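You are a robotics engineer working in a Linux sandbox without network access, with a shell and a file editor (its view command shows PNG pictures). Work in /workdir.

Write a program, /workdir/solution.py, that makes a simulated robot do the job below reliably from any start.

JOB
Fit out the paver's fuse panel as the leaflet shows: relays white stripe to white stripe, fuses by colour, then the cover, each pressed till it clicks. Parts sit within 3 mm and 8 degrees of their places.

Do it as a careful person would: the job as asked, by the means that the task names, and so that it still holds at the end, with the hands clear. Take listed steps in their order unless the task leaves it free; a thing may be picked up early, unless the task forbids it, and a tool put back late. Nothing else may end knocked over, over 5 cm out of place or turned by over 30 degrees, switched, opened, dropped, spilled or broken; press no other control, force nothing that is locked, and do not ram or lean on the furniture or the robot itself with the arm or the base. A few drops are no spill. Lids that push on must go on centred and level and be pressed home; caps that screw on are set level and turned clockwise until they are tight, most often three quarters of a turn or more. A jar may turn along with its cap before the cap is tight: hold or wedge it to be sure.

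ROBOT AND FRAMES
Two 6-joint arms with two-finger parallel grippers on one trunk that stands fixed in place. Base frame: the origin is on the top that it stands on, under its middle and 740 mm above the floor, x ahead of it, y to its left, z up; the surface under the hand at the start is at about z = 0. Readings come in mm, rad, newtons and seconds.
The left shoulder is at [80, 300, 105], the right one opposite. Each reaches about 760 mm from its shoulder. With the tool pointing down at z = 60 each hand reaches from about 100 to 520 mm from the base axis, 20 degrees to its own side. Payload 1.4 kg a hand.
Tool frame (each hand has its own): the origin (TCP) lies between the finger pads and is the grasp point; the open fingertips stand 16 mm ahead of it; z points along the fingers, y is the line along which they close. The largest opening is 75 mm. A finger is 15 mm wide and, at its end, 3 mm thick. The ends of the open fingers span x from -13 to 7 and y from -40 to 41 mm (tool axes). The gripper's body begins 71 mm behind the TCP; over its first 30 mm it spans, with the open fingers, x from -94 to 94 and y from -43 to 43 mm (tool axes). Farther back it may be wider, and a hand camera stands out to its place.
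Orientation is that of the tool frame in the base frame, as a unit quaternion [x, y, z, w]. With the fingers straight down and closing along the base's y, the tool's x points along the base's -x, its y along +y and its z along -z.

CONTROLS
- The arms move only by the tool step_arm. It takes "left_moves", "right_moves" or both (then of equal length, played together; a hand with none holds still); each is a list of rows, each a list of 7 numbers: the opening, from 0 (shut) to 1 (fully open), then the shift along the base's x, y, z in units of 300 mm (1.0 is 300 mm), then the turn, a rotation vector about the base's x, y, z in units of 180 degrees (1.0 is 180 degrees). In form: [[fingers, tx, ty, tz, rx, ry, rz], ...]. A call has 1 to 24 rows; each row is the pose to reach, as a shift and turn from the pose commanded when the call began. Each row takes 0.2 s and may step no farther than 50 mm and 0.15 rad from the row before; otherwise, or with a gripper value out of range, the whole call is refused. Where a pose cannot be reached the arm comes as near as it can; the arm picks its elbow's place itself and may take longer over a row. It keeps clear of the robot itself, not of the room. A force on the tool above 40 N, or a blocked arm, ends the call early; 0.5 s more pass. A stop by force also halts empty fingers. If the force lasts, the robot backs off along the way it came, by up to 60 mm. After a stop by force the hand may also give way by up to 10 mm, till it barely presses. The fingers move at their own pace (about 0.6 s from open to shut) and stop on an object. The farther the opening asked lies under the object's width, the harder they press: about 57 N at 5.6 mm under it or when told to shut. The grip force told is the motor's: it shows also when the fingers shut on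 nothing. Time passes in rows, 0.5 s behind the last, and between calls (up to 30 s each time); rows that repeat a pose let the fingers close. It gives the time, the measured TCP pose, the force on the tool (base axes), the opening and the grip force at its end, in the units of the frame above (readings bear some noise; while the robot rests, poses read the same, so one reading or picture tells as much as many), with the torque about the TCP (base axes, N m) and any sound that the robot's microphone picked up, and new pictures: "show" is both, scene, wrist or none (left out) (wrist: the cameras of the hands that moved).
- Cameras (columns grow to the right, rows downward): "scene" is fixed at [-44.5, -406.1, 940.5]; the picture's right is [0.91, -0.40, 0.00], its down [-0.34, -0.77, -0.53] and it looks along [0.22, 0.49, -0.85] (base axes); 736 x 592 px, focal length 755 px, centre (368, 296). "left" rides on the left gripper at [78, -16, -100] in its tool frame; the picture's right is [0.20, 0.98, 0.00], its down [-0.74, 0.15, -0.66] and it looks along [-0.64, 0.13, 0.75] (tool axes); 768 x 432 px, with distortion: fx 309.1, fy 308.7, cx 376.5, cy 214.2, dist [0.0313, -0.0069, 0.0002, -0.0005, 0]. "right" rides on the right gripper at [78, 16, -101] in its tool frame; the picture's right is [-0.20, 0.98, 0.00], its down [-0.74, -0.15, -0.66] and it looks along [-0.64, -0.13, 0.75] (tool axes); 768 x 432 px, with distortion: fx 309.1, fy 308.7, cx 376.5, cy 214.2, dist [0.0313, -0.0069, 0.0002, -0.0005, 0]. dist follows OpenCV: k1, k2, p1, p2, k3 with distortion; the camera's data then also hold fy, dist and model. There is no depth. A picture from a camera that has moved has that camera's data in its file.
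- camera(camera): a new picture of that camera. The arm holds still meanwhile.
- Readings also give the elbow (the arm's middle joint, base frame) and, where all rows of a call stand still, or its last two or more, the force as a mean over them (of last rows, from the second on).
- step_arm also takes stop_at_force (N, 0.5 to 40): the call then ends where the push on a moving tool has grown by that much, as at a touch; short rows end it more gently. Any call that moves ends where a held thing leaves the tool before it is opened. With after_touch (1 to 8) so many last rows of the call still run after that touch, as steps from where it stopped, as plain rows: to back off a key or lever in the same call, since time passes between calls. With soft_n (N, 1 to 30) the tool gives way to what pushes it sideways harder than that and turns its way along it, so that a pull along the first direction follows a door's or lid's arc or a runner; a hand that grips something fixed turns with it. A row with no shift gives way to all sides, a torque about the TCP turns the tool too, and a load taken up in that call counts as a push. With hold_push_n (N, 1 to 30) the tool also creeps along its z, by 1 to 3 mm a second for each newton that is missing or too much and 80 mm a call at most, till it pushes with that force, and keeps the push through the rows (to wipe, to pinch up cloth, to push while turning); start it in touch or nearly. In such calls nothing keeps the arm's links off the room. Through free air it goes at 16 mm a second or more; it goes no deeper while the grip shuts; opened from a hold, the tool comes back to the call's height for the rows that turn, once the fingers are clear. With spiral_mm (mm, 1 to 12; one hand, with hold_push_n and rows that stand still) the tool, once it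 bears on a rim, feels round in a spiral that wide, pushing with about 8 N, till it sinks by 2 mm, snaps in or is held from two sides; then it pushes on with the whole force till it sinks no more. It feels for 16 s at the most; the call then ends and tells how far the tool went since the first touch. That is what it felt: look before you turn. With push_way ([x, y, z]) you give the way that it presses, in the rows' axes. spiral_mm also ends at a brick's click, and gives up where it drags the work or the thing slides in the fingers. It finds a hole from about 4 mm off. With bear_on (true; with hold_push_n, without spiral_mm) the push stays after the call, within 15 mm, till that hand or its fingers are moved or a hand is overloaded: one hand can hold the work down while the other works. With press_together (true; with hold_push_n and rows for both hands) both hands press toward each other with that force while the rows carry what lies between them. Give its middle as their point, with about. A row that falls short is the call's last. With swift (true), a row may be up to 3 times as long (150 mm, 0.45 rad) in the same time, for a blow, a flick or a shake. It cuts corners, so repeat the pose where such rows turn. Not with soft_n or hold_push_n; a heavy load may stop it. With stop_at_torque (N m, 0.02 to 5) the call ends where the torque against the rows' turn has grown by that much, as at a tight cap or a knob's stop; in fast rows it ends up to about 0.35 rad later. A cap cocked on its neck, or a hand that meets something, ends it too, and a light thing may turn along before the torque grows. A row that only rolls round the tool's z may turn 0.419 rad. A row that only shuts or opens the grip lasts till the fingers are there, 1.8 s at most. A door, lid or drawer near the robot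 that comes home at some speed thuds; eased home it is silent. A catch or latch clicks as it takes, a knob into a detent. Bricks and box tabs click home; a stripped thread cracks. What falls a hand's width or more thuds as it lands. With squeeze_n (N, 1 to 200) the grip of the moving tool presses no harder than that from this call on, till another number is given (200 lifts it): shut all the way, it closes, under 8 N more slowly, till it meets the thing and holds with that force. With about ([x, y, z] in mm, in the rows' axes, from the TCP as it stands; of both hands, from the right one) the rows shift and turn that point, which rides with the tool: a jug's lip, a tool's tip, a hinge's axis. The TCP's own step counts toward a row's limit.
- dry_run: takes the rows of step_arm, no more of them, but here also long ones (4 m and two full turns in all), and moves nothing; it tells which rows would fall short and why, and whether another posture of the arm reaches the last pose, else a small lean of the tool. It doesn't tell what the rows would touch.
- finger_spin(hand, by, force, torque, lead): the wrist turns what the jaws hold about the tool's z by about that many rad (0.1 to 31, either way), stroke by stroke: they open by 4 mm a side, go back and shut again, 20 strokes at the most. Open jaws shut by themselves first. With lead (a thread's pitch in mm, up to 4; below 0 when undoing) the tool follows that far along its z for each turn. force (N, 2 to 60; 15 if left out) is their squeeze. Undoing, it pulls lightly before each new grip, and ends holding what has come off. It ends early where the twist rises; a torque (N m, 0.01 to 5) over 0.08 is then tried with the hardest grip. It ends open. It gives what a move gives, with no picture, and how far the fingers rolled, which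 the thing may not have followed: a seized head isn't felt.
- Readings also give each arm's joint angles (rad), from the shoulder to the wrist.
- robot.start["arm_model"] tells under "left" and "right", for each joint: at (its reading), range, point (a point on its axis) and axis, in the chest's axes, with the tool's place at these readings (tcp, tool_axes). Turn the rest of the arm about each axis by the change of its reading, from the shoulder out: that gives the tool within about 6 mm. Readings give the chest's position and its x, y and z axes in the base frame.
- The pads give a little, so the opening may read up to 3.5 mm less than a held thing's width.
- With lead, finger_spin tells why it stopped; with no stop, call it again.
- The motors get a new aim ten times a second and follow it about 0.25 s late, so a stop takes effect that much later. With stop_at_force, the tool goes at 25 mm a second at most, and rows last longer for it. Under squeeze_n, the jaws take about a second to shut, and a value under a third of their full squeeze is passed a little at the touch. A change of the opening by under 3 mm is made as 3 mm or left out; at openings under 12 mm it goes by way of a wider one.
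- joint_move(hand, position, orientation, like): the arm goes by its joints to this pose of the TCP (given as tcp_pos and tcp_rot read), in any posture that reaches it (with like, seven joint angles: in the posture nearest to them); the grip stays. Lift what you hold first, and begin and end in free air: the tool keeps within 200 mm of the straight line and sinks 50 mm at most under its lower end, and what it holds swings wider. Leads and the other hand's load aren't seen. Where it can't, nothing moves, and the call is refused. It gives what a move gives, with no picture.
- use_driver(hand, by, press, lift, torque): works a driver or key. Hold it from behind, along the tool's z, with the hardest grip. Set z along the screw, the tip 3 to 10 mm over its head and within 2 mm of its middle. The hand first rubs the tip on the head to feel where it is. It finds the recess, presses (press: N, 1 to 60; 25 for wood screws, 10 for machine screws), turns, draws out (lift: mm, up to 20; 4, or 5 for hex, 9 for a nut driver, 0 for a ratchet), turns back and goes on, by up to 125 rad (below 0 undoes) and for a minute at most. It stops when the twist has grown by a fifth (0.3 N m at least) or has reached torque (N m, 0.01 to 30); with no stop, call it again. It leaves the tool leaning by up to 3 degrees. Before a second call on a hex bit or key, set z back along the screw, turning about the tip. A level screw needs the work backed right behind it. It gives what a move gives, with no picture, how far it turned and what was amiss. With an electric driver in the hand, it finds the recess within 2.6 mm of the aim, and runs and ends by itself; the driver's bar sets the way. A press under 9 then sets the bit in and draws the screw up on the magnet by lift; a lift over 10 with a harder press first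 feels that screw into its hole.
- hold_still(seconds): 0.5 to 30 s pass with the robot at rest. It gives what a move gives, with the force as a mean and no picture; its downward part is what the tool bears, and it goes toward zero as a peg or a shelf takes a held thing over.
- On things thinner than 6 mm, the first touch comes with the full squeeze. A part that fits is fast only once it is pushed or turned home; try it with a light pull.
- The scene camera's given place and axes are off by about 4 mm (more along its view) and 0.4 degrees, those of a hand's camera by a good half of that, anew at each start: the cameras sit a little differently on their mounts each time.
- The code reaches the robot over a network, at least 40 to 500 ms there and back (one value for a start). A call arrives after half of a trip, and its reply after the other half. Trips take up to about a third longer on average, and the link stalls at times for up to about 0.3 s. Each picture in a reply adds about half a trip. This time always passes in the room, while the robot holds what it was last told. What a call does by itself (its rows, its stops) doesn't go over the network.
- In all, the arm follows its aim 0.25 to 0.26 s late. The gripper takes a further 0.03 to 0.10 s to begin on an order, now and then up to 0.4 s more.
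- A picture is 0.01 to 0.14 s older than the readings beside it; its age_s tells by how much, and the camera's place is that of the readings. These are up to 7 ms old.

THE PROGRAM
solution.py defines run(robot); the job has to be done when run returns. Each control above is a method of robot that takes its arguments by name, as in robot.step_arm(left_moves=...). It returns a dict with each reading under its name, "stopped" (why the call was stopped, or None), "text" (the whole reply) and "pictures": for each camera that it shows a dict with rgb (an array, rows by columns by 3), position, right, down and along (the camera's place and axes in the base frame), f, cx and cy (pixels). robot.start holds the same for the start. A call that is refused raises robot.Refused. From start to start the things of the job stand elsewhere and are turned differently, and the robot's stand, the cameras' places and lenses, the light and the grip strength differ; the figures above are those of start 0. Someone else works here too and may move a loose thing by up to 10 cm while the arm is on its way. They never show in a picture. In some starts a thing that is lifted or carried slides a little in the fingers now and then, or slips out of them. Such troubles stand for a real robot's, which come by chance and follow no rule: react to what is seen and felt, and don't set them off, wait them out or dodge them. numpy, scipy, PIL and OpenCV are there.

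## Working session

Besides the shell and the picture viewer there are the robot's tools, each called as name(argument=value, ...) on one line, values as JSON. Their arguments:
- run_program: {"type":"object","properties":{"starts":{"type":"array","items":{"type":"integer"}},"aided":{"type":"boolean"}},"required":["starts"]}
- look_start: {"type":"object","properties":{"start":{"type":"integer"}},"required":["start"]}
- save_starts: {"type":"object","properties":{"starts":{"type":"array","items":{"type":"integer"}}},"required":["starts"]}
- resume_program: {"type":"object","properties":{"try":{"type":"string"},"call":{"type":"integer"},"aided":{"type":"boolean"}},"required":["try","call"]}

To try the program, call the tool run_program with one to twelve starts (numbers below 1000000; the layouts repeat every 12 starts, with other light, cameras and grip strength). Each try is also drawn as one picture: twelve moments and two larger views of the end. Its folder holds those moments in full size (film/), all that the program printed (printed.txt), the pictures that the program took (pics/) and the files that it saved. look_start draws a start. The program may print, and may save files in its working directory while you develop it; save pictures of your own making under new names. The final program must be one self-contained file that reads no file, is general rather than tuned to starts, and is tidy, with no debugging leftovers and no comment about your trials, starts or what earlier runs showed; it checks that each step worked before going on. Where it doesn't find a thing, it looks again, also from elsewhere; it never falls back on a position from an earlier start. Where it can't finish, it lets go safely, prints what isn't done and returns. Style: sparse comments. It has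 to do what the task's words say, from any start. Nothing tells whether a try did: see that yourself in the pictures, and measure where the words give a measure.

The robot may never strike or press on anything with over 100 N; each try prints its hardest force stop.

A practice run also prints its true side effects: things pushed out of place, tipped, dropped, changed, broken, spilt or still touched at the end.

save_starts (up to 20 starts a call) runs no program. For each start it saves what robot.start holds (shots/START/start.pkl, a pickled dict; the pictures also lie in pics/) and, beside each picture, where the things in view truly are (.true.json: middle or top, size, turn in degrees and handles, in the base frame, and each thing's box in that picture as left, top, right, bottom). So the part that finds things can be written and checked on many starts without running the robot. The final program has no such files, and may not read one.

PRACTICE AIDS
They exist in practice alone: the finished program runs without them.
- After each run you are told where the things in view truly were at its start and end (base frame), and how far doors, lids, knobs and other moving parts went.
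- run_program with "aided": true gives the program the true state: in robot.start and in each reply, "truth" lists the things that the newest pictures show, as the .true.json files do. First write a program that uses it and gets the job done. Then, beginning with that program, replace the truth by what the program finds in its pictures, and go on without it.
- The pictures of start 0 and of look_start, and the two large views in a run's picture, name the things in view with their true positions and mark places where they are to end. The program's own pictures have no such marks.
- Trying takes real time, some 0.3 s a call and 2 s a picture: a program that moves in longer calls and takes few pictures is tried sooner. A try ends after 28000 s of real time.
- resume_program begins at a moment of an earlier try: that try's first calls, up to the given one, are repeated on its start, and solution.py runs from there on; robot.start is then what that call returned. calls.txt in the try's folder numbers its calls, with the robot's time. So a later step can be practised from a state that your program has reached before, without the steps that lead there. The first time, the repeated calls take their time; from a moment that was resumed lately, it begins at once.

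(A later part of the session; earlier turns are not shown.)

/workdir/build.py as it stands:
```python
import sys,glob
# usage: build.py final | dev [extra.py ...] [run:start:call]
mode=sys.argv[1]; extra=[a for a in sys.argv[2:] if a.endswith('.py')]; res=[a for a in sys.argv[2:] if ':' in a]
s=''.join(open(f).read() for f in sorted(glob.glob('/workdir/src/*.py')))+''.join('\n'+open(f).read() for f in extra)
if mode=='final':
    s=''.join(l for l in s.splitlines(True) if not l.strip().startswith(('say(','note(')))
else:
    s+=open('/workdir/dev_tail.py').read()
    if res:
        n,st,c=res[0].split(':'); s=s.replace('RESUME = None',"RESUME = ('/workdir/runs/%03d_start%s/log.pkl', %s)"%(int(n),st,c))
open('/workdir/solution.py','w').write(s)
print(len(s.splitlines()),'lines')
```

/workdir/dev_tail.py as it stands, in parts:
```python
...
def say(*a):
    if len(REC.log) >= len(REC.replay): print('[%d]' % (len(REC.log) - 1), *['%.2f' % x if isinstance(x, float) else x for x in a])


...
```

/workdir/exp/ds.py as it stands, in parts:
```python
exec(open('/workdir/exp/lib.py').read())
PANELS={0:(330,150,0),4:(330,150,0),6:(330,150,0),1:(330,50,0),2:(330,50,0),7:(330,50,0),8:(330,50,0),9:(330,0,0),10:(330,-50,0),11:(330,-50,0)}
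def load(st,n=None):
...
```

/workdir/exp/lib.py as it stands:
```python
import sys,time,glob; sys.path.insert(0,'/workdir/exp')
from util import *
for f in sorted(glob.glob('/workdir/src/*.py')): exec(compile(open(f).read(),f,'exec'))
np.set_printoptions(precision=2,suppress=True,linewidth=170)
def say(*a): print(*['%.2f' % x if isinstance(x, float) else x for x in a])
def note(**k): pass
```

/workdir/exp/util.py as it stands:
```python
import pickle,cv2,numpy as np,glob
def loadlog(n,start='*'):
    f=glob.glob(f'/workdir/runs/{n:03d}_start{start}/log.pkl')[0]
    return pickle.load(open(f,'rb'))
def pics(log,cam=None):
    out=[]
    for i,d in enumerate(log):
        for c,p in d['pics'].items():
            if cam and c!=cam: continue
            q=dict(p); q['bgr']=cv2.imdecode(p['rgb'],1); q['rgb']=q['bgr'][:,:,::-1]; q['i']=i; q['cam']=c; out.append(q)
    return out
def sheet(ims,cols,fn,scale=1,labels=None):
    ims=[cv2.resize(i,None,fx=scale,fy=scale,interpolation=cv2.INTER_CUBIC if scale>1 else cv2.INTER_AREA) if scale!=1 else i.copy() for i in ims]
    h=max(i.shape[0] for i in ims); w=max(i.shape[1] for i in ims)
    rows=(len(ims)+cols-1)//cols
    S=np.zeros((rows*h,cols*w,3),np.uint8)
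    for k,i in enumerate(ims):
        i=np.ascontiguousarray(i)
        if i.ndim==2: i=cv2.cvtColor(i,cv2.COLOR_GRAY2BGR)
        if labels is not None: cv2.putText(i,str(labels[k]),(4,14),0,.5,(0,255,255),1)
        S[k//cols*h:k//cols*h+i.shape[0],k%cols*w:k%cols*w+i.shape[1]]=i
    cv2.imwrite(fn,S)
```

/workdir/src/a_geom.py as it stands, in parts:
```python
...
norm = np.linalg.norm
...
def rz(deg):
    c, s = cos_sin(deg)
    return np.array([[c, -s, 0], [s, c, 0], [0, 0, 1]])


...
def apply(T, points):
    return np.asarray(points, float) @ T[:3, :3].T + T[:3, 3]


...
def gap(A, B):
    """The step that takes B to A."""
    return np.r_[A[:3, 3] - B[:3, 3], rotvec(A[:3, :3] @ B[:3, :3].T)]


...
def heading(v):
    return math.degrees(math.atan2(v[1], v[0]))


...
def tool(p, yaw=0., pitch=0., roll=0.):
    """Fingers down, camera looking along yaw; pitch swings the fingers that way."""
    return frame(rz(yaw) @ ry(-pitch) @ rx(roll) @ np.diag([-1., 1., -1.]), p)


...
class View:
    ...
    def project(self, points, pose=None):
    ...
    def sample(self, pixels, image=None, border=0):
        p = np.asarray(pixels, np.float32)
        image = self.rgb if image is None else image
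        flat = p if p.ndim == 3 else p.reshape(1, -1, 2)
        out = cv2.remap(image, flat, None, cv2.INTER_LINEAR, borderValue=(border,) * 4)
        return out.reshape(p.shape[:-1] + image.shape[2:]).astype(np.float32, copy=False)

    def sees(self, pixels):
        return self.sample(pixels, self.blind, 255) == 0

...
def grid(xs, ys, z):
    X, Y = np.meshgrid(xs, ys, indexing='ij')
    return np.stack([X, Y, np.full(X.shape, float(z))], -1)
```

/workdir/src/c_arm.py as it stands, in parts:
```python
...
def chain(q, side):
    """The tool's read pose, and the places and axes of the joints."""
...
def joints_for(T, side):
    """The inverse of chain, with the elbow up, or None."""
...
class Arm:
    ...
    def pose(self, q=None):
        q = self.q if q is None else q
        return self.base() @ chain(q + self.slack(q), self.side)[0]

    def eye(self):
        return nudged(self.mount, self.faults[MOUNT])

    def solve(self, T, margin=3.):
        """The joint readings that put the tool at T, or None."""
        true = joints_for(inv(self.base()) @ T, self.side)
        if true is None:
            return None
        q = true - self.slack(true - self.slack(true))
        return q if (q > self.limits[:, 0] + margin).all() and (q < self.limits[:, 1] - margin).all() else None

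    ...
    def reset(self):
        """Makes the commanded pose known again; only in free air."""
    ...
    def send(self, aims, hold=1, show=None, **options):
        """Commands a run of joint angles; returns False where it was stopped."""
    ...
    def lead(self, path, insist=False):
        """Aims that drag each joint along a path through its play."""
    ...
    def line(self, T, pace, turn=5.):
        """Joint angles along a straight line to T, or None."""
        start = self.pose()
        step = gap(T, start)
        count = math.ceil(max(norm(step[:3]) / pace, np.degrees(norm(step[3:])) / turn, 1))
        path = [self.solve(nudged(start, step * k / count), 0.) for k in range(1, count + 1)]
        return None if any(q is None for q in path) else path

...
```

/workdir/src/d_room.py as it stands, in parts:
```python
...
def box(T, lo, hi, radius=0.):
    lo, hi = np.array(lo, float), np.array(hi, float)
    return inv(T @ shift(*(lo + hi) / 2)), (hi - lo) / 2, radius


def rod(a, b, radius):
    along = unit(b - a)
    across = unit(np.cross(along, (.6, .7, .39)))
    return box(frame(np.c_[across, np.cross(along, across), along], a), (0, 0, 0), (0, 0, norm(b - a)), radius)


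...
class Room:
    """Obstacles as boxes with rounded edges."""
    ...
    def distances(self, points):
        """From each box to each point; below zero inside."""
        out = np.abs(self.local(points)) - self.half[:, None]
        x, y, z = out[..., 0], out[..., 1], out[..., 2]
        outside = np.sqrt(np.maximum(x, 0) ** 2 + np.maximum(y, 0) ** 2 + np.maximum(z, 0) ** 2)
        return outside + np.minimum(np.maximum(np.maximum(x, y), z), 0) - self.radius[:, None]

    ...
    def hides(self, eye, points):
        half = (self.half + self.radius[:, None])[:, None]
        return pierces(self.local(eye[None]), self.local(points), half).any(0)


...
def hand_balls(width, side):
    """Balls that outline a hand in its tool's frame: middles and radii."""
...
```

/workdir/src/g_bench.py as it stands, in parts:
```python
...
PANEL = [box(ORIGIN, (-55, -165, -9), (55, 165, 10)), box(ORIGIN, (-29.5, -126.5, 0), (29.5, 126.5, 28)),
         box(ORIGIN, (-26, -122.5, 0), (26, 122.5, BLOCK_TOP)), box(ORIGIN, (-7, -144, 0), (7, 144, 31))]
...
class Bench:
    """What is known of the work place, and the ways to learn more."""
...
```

View /workdir/runs/015_start25/film.png

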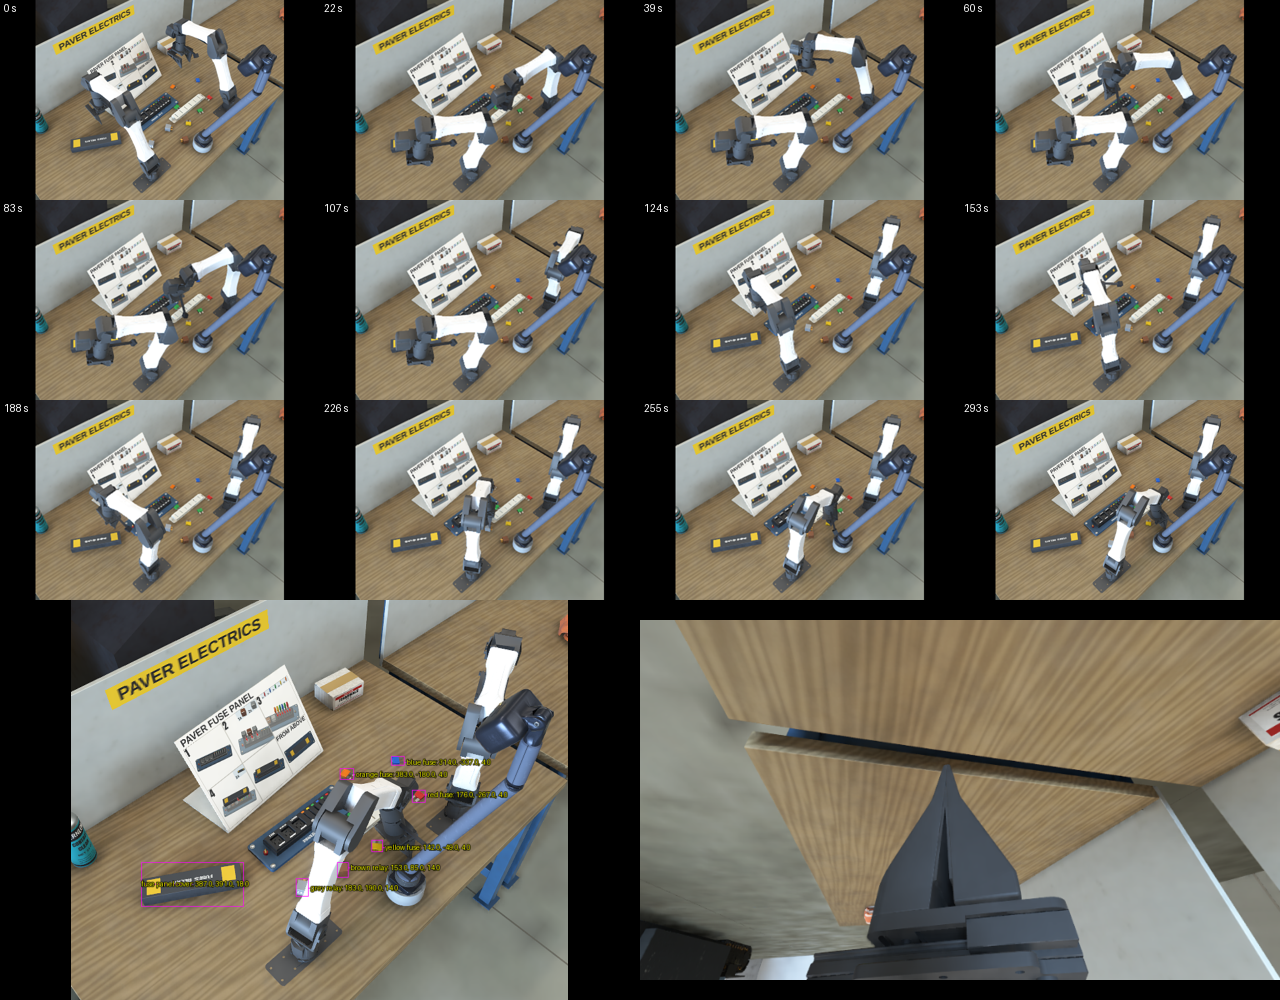

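```bash
cd /workdir && cat > exp/e9run.py <<'E'
def run(robot):
    b=Bench(robot); L,R=b.arms
    for a in b.arms: a.reset()
    R.send(R.lead([R.solve(tool((260,-300,200),0,10))])); R.send(R.lead([R.home]))
    q0=joints_for(tool((260,150,150),-35,0),1)
    L.send([joints_for(tool((260,300,180),0,0),1),q0])
    rng=np.random.default_rng(0); out=[]
    start=chain(L.aim,1)[0]
    while len(out)<700:
        p=rng.uniform((-20,-120,5),(260,420,160))
        sw=heading(p-(60,300,0))
        T=tool(p,sw+rng.uniform(-118,118),rng.normal(0,25),rng.normal(0,15))
        q=joints_for(T,1)
        if q is None or (q<L.limits[:,0]+2).any() or (q>L.limits[:,1]-2).any(): continue
        qs=q0+(q-q0)*(np.linspace(0,1,25)[1:]**.6)[:,None]
        steps=[gap(chain(a,1)[0],start) for a in qs]
        if max(norm(s[3:]) for s in steps)>2.9: continue
        op=float(rng.choice([0,1]))
        try: r=robot.dry_run(left_moves=[[op,*map(float,s[:3]/300),*map(float,s[3:]/np.pi)] for s in steps])
        except robot.Refused: continue
        out.append((qs,op,r['text']))
    pickle.dump(out,open('dry.pkl','wb'))
    say(out[0][2])
E
python3 build.py dev exp/e9run.py
```

```text
986 lines
```

run_program(starts=[0], aided=true)

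```text
start 0: the program ran to its end; ended at 48 s after 705 calls; force stops 0; side effects: none; picture: runs/016_start0/film.png
truly, at the start (base frame, mm): orange fuse middle [333.0, -101.0, 4.0], turned 75.0 degrees; yellow fuse middle [88.0, 98.0, 4.0], turned 103.0 degrees; green fuse middle [171.0, 84.0, 4.0], turned 107.0 degrees; blue fuse middle [198.0, -138.0, 22.0], turned 61.0 degrees; green fuse middle [81.0, 10.0, 4.0], turned -13.0 degrees; red fuse middle [124.0, -186.0, 4.0], turned 117.0 degrees; grey relay middle [232.0, 326.0, 14.0], turned -12.0 degrees; brown relay middle [219.0, 159.0, 14.0], turned 79.0 degrees; grey relay middle [135.0, 174.0, 14.0], turned 84.0 degrees; fuse panel cover middle [240.0, 436.0, 18.0], turned 8.0 degrees; terminals box middle [665.0, -330.0, 30.0], turned -95.0 degrees; fuse panel leaflet middle [534.0, -21.0, 133.0], turned -96.0 degrees; contact cleaner can middle [665.0, 650.0, 99.0], turned -70.0 degrees
truly, at the end (base frame, mm): orange fuse middle [333.0, -101.0, 4.0], turned 75.0 degrees; yellow fuse middle [88.0, 98.0, 4.0], turned 103.0 degrees; green fuse middle [171.0, 84.0, 4.0], turned 107.0 degrees; blue fuse middle [198.0, -138.0, 22.0], turned 61.0 degrees; green fuse middle [81.0, 10.0, 4.0], turned -13.0 degrees; grey relay middle [232.0, 326.0, 14.0], turned -12.0 degrees; brown relay middle [219.0, 159.0, 14.0], turned 79.0 degrees; grey relay middle [135.0, 174.0, 14.0], turned 84.0 degrees; fuse panel cover middle [240.0, 436.0, 18.0], turned 8.0 degrees; fuse panel leaflet middle [534.0, -21.0, 133.0], turned -96.0 degrees
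[705] every row is in reach

calls 706 pics 3 cpu 4
```

```bash
cd /workdir && python3 - <<'E'
exec(open('/workdir/exp/lib.py').read())
import re,collections
out=pickle.load(open('runs/016_start0/dry.pkl','rb'))
c=collections.Counter(re.sub(r'[-\d.]+','#',o[2])[:110] for o in out)
for k,v in c.most_common(12): print(v,k)
bad=[o for o in out if 'every row' not in o[2]]
for o in bad[:3]: print(o[2])
pts=[]
for qs,op,t in bad:
    m=re.search(r'row (\d+)',t); k=int(m.group(1))-1
    q=qs[k]; T=chain(q,1)[0]
    pts.append((op,q,T[:3,3],k))
for p in pts[:40]: print(p[0],p[1].round(),p[2].round(),p[3])
E
```

```text
444 every row is in reach
24 left hand would fall short: row #, #, #, # (row #: the arm would meet the robot's body; short by # mm and # ra
24 left hand would fall short: row #, #, #, #, # (row #: the arm would meet the robot's body; short by # mm and #
21 left hand would fall short: row #, #, #, #, #, # (row #: the arm would meet the robot's body; short by # mm an
20 left hand would fall short: row #, #, #, #, #, #, # (row #: the arm would meet the robot's body; short by # mm
20 left hand would fall short: row #, #, #, #, #, #, #, # (row #: the arm would meet the robot's body; short by #
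20 left hand would fall short: row #, # (row #: the arm would meet the robot's body; short by # mm and # rad; no 
18 left hand would fall short: row #, #, #, #, #, #, #, #, #, #, #, # (row #: the arm would meet the robot's body
17 left hand would fall short: row #, #, #, #, #, #, #, #, #, #, # (row #: the arm would meet the robot's body; s
17 left hand would fall short: row #, #, #, #, #, #, #, #, # (row #: the arm would meet the robot's body; short b
16 left hand would fall short: row #, #, #, #, #, #, #, #, #, # (row #: the arm would meet the robot's body; shor
16 left hand would fall short: row # (row #: the arm would meet the robot's body; short by # mm and # rad; no cle
left hand would fall short: row 15, 16, 17, 18, 19, 20, 21, 22, 23, 24 (row 15: the arm would meet the robot's body; short by 8.0 mm and 0.017 rad; no clear posture reaches the last pose from here)
left hand would fall short: row 21, 22, 23, 24 (row 21: the arm would meet the robot's body; short by 11.0 mm and 0.017 rad; no clear posture reaches the last pose from here; it does with the tool turned by [0.244, -0.087, 0.07] rad about the base axes)
left hand would fall short: row 18, 19, 20, 21, 22, 23, 24 (row 18: the arm would meet the robot's body; short by 9.0 mm and 0.105 rad; no clear posture reaches the last pose from here)
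0.0 [104. -21. 136.  73.  88.  39.] [  2. 205.  69.] 14
0.0 [ 99.  10.  96.  58. 104.  33.] [ 20. -49. 111.] 20
0.0 [149. -21. 131.  83.  93. -15.] [  3. 244. 100.] 17
1.0 [ 88. -45. 147.  62. 103.  30.] [ 80. 189.  55.] 23
1.0 [-33. -26. 137.  54.  71.  -9.] [230. 354.  71.] 16
0.0 [108. -13. 116.  76. 123.  53.] [ 61. 103. 132.] 23
0.0 [ 90.  -4. 120.  30.  86. -90.] [ 89. -86. 118.] 23
0.0 [-19. -54. 133.  82.  92.  21.] [133. 316. 125.] 17
1.0 [ 73. -37. 141.  72. 107.  86.] [105. 181.  70.] 14
0.0 [122. -35. 132.  78. 100.   1.] [ 33. 202. 111.] 12
1.0 [ 92.  -2. 106.  54.  85.  57.] [ -4. -31. 141.] 22
0.0 [ 80. -39. 139.  78.  97.  95.] [ 56. 181.  82.] 19
0.0 [-13. -43. 142.  80.  59. -71.] [149. 268.  80.] 13
1.0 [ 38. -25. 135.  78. 104.  13.] [147. 273.  88.] 22
1.0 [ 90.  21.  96.  76. 107.  24.] [88. 32. 70.] 19
1.0 [-57. -15. 136.  71.  84.  21.] [142. 368.  60.] 12
0.0 [110. -43. 138.  80. 116. -29.] [122. 200. 121.] 21
0.0 [-93.   8. 133.  68.  91.  -6.] [ 45. 401.  24.] 14
0.0 [101.   2.  99.  74. 110.  -5.] [ 71.  34. 147.] 19
1.0 [ 29. -40. 142.  58.  89.   9.] [181. 224.  75.] 13
1.0 [ 99.  26.  87.  74. 119. 102.] [ 44. -66.  62.] 20
1.0 [-14.  -9. 132.  83.  83.   9.] [138. 293.  88.] 17
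0.0 [-52.  37. 129.  73. 104. -17.] [ 65. 390.   9.] 22
1.0 [-76. -50. 132.  84.  76.   9.] [123. 354. 133.] 15
1.0 [ 97.  16.  90.  67.  92. -43.] [ 55. -44. 106.] 19
0.0 [-22.  -8. 136.  58.  85.  -2.] [198. 340.  29.] 22
0.0 [ 86.   2. 104.  83. 118.  92.] [118.  59. 120.] 21
1.0 [119. -17. 136.  67. 105. -17.] [ 47. 167.  64.] 10
0.0 [ 47.   4. 133.  69.  94.  -1.] [140. 233.  33.] 23
0.0 [ 54. -10. 148.  59. 111. -37.] [174. 285.  22.] 21
1.0 [ 91. -17. 136.  79. 102. -32.] [115. 216.  83.] 15
0.0 [ 11.  -4. 137.  72. 104. -18.] [154. 336.  52.] 22
1.0 [93. 12. 96. 82. 93. 18.] [ 42.  54. 116.] 18
1.0 [ 46.  -2. 135.  75.  94. -26.] [142. 260.  55.] 18
1.0 [ 80.   4. 113.  47.  96.  56.] [ 98. -24.  68.] 12
1.0 [103.  -1. 123.  70.  96. -32.] [ 60. 127.  63.] 10
1.0 [-37. -21. 143.  51.  77.   4.] [203. 359.  33.] 17
0.0 [ 93.   3. 104.  70. 105.  55.] [ 53.  23. 109.] 19
0.0 [-54. -27. 141.  73. 101.  20.] [ 91. 373.  62.] 16
1.0 [ 86.  17. 102.  83.  93. -10.] [91. 95. 87.] 8
```

```bash
cd /workdir && cat > exp/t10.py <<'E'
exec(open('/workdir/exp/lib.py').read())
import re
out=pickle.load(open('runs/016_start0/dry.pkl','rb'))
rows=[]
for qs,op,t in out:
    k=24 if 'every row' in t else int(re.search(r'row (\d+)',t).group(1))-1
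    for j in range(max(0,k-6),min(k+1,24)): rows.append((qs[j],j==k,op))
def feats(q):
    T,places,_=chain(q,1)
    room=Room([box(np.eye(4),(0,0,-50),(0,0,40),52.),box(np.eye(4),(-150,-8,0),(0,8,900),22.),box(np.eye(4),(60,300,0),(60,300,100),46.),rod(places[1],places[2],40.)])
    balls=hand_balls(40,1)
    d=room.distances(apply(T,balls[:,:3]))-balls[:,3]
    links=np.vstack([np.linspace(places[2],places[3],6),(places[3]+places[4])/2])
    dl=room.distances(links)-48
    return np.r_[d.min(1),dl.min(1)[1]],d.argmin(1)
F=[feats(r[0]) for r in rows]; A=np.array([f[1] for f in F]); F=np.array([f[0] for f in F]); y=np.array([r[1] for r in rows])
print(len(y),y.sum())
balls=hand_balls(40,1)
for j in range(5):
    m=F.argmin(1)==j
    print(j,m.sum(),'fail',(m&y).sum(),np.percentile(F[m&y,j],[0,10,50,90,97,100]) if (m&y).any() else '', 'pass',np.percentile(F[m&~y,j],[0,2,10,50]) if (m&~y).any() else '')
k=np.flatnonzero(y); k=k[np.argsort(-F[k].min(1))]
for i in k[:30]: print(rows[i][0].round(),F[i].round(),balls[A[i][min(3,F[i].argmin())]])
E
python3 exp/t10.py
```

```text
4456 256
0 398 fail 22 [-8.11 -4.48  6.3  15.13 28.81 38.33] pass [-13.06   1.69  14.13  53.84]
1 1182 fail 62 [-46.49 -35.   -19.82  -4.64   3.78   6.2 ] pass [-42.94 -26.53 -10.57  29.59]
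2 14 fail 3 [-7.98 -4.84  7.74 21.17 23.53 24.53] pass [-1.85  1.23 13.53 37.69]
3 2285 fail 133 [-17.58 -11.9    5.    19.46  24.05  45.82] pass [-12.96  -3.75   6.16  35.38]
4 577 fail 36 [-76.63 -54.47 -29.88  -7.46  -3.4   37.09] pass [-76.57 -49.29 -27.07  29.62]
[ 67. -11. 131.  71.  77.  22.] [ 87.  79.  68.  46. 103.] [  78.  -16. -100.   22.]
[ 71.  -4. 144.  55.  53.  68.] [38. 43. 66. 55. 91.] [-17.66 -36.44 -32.     0.  ]
[81. 45. 69. 69. 93. -4.] [ 55.  63. 257. 148.  37.] [  78.  -16. -100.   22.]
[ 92. -23. 139.  69.  94. -83.] [72. 60. 47. 33. 71.] [-44. -46. -84.  18.]
[-42.  -9. 142.  60. 113. -39.] [342. 360.  46.  33. 213.] [-11. -46. -84.  18.]
[-98.  -8. 134.  71.  71. -54.] [316. 325.  44.  32. 212.] [  78.  -16. -100.   22.]
[ 48.  -3. 140.  66.  90. -43.] [128. 146.  25.  27. 170.] [  6. -23.  16.   0.]
[104. -21. 136.  73.  88.  39.] [75. 56. 38. 24. 57.] [  6.    36.44 -32.     0.  ]
[ 74.   2. 136.  63.  62.   9.] [23. 30. 57. 29. 68.] [-78. -46. -84.  18.]
[-57. -15. 136.  71.  84.  21.] [298. 295.  39.  23. 185.] [  78.  -16. -100.   22.]
[-64. -14. 146.  58.  77.  32.] [301. 310.  36.  22. 186.] [-11.  46. -84.  18.]
[ -4. -17. 131.  83.  77. -73.] [268. 259.  34.  21. 218.] [  6.   -29.16  -6.     0.  ]
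[ 89. -38. 137.  78.  91.  73.] [119. 101.  35.  21. 122.] [-11.  46. -84.  18.]
[113. -28. 131.  83.  91.  60.] [116.  75.  34.  21.  86.] [ 6.   29.16 -6.    0.  ]
[-40. -16. 139.  71.  93.  59.] [292. 300.  35.  21. 189.] [-11.  46. -84.  18.]
[ 56. -21. 141.  75.  50. -85.] [ 97.  98.  34.  20. 146.] [-11. -46. -84.  18.]
[-69. -39. 137.  77.  95. -55.] [323. 314.  32.  20.  85.] [  6.   -36.44 -32.     0.  ]
[ 91. -32. 138.  76.  84. -78.] [107.  78.  34.  20. 101.] [-11. -46. -84.  18.]
[ 33. -34. 136.  81.  93.  81.] [145. 113.  33.  19. 207.] [-17.66  36.44 -32.     0.  ]
[127. -44. 132.  85. 107.  89.] [143. 105.  33.  19. 154.] [  6.    32.52 -18.     0.  ]
[ 71. -27. 132.  82. 100.  68.] [133. 110.  33.  19. 113.] [  6.    32.52 -18.     0.  ]
[-86. -25. 139.  75.  62. -90.] [335. 343.  33.  18. 138.] [-11. -46. -84.  18.]
[ 55.   1. 133.  75.  84.  16.] [111. 122.  29.  18. 145.] [  78.  -16. -100.   22.]
[  4. -25. 139.  76.  81. -88.] [238. 237.  32.  18. 225.] [-11. -46. -84.  18.]
[  8. -28. 136.  83.  95. -82.] [249. 243.  32.  18. 228.] [-40.28 -32.52 -18.     0.  ]
[ 80. -39. 139.  78.  97.  95.] [116.  94.  31.  18. 131.] [-44.  46. -84.  18.]
[-93.  -6. 132.  68.  88. -29.] [324. 327.  43.  17. 220.] [  78.  -16. -100.   22.]
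[ 15. -21. 138.  75.  83. -68.] [216. 216.  31.  17. 228.] [  6.   -40.36 -46.     0.  ]
[ -6. -46. 140.  70.  92. -40.] [276. 272.  31.  17. 203.] [  6.   -40.36 -46.     0.  ]
[110. -43. 138.  80. 116. -29.] [153. 101.  30.  16. 137.] [-11. -46. -84.  18.]
```

```bash
cd /workdir
cat > exp/v2.py <<'E'
exec(open('/workdir/exp/ds.py').read())
rows=[]
for st in range(24,36):
    D=load(st)
    for v in D['views']:
        cells=grid(np.arange(-330,150,12),np.arange(-500,500,12),0).reshape(-1,3)
        cells=cells[~Room(PANEL[:3]).hides(v.pose[:3,3],cells)]
        px=v.project(cells); ok=v.sees(px)&((cells-v.pose[:3,3])@v.pose[:3,2]>30)
        if ok.sum()<50: continue
        L=np.log(cv2.GaussianBlur(v.rgb,(0,0),1.2).astype(np.float32)+4)
        s=v.sample(px[ok],L); ch=np.c_[s[:,0]-s[:,1],s[:,2]-s[:,1],s[:,1]]
        tab=np.median(ch,0)
        for k in np.random.default_rng(0).choice(len(ch),30): rows.append((st,v.cam,'table',*ch[k],*tab))
        for t in v.truth:
            nm=t['name']
            if nm.split()[-1] not in ('fuse','relay'): continue
            c=apply(D['true'],t['centre'])
            if 'fuse' in nm: c=c-6*(D['true'][:3,:3]@rz(t['yaw'])[:,0])*(c[2]<12)+(0,0,3 if c[2]<12 else 10)
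            d=norm(c-v.pose[:3,3])
            if d>400 or Room(PANEL[:3]).hides(v.pose[:3,3],c[None])[0]: continue
            for off in [(0,0,0),(4,0,0),(0,4,0),(-4,0,0),(0,-4,0)][:5 if 'relay' in nm else 2]:
                p=v.project(c+off)
                if not v.sees(p[None]+np.array([[0,0],[8,8],[-8,8],[8,-8],[-8,-8]])).all(): continue
                s=v.sample(p[None],L)[0]; rows.append((st,v.cam,nm,s[0]-s[1],s[2]-s[1],s[1],*tab))
pickle.dump(rows,open('exp/col.pkl','wb'))
E
python3 exp/v2.py; cat > exp/v3.py <<'E'
exec(open('/workdir/exp/lib.py').read())
rows=pickle.load(open('exp/col.pkl','rb'))
col={'table':(120,170,190),'red fuse':(0,0,255),'orange fuse':(0,128,255),'yellow fuse':(0,255,255),'green fuse':(0,255,0),'blue fuse':(255,80,0),'grey relay':(255,255,255),'brown relay':(255,0,255)}
ims=[]
for rel in (0,1):
    im=np.zeros((750,750,3),np.uint8)
    P=lambda a,b:(int(250+a*200),int(250-b*200))
    for g in np.arange(-3,3.1,.5):
        cv2.line(im,P(g,-5),P(g,5),(60,60,60)); cv2.line(im,P(-5,g),P(5,g),(60,60,60)); cv2.putText(im,str(g),P(g,1.15),0,.4,(200,200,200)); cv2.putText(im,str(g),P(-1.2,g),0,.4,(200,200,200))
    for r in sorted(rows,key=lambda r:r[2]!='table'):
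        cv2.circle(im,P(r[3]-rel*(r[6]-.2),r[4]-rel*(r[7]+.35)),1,col[r[2]],-1)
    ims.append(im)
sheet(ims,2,'v/a.png')
for st in range(24,36):
    print(st,*[(np.median([r[6:] for r in rows if r[0]==st and r[1]==c],0),np.std([r[6:] for r in rows if r[0]==st and r[1]==c],0)) for c in ('left','right')])
E
python3 exp/v3.py | sed 's/array//g'
```

```text
24 (([ 0.11, -0.21,  4.74], dtype=float32), ([0.03, 0.06, 0.13], dtype=float32)) (([ 0.15, -0.26,  4.92], dtype=float32), ([0.03, 0.06, 0.22], dtype=float32))
25 (([ 0.11, -0.27,  4.77], dtype=float32), ([0.02, 0.04, 0.11], dtype=float32)) (([ 0.12, -0.23,  4.84], dtype=float32), ([0.04, 0.08, 0.17], dtype=float32))
26 (([ 0.21, -0.33,  4.7 ], dtype=float32), ([0.03, 0.06, 0.12], dtype=float32)) (([ 0.2 , -0.35,  4.73], dtype=float32), ([0.04, 0.07, 0.12], dtype=float32))
27 (([ 0.13, -0.25,  4.87], dtype=float32), ([0.02, 0.05, 0.1 ], dtype=float32)) (([ 0.06, -0.15,  4.88], dtype=float32), ([0.04, 0.08, 0.17], dtype=float32))
28 (([ 0.11, -0.2 ,  4.87], dtype=float32), ([0.03, 0.06, 0.09], dtype=float32)) (([ 0.12, -0.21,  4.79], dtype=float32), ([0.04, 0.08, 0.1 ], dtype=float32))
29 (([ 0.14, -0.27,  4.76], dtype=float32), ([0.01, 0.01, 0.06], dtype=float32)) (([ 0.1 , -0.23,  4.93], dtype=float32), ([0.02, 0.04, 0.04], dtype=float32))
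30 (([ 0.16, -0.26,  4.71], dtype=float32), ([0.03, 0.06, 0.14], dtype=float32)) (([ 0.11, -0.23,  4.84], dtype=float32), ([0.05, 0.09, 0.11], dtype=float32))
31 (([ 0.14, -0.22,  4.81], dtype=float32), ([0.04, 0.08, 0.09], dtype=float32)) (([ 0.17, -0.26,  4.73], dtype=float32), ([0.03, 0.07, 0.17], dtype=float32))
32 (([ 0.11, -0.25,  4.68], dtype=float32), ([0.02, 0.05, 0.14], dtype=float32)) (([ 0.13, -0.26,  4.72], dtype=float32), ([0.03, 0.07, 0.09], dtype=float32))
33 (([ 0.12, -0.25,  4.91], dtype=float32), ([0.04, 0.07, 0.12], dtype=float32)) (([ 0.04, -0.13,  4.94], dtype=float32), ([0.05, 0.09, 0.18], dtype=float32))
34 (([ 0.15, -0.27,  4.65], dtype=float32), ([0.03, 0.05, 0.15], dtype=float32)) (([ 0.15, -0.26,  4.64], dtype=float32), ([0.03, 0.06, 0.1 ], dtype=float32))
35 (([ 0.07, -0.18,  4.7 ], dtype=float32), ([0.02, 0.03, 0.12], dtype=float32)) (([ 0.06, -0.18,  4.62], dtype=float32), ([0.02, 0.04, 0.12], dtype=float32))
```

View /workdir/v/a.png

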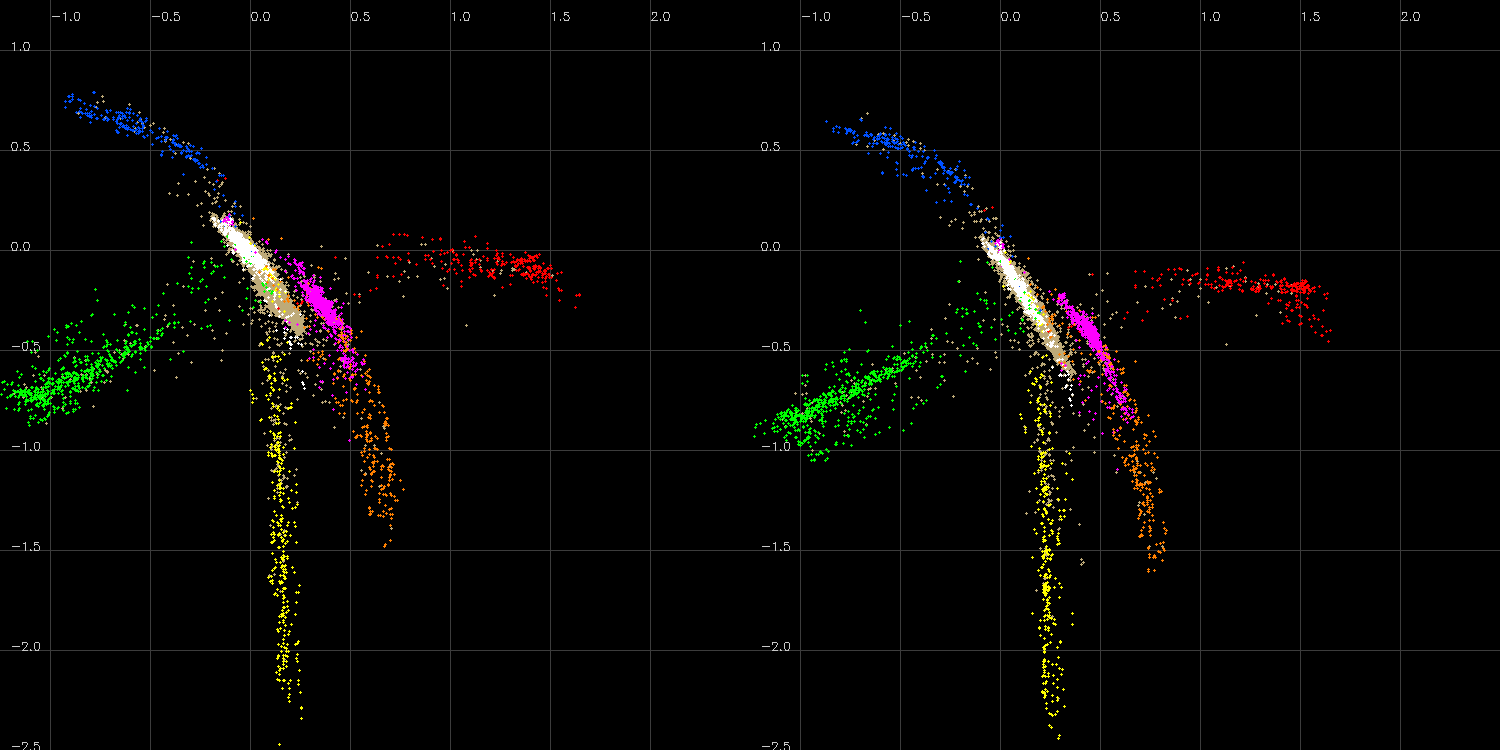

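```bash
cd /workdir && cat > exp/v4.py <<'E'
exec(open('/workdir/exp/ds.py').read())
ims=[];lab=[]
for st in (24,26,28,30,31,32,33,34):
    D=load(st)
    for v in D['views']:
        if v.part and 'relay' in v.part['name']:
            c=v.project(apply(D['true'],v.part['centre']))
            im=cv2.getRectSubPix(v.rgb[:,:,::-1].copy(),(110,110),tuple(map(float,c)))
            ims.append(im); lab.append(f"{st} {v.i}")
sheet(ims[:48],8,'v/a.png',1.7,lab)
ims=[];lab=[]
for st in (24,26,28,33):
    D=load(st)
    for v in D['views']:
        if v.part and 'cover' in v.part['name']: ims.append(v.rgb[:,:,::-1]); break
    best=min(D['views'],key=lambda v:norm(v.project(np.array([-115,-175,10]))-(376,100))+norm(v.pose[:3,3]-(-115,-175,10)))
    ims.append(best.rgb[:,:,::-1])
sheet(ims,2,'v/b.png',.8)
E
python3 exp/v4.py
```

```text
(no output)
```

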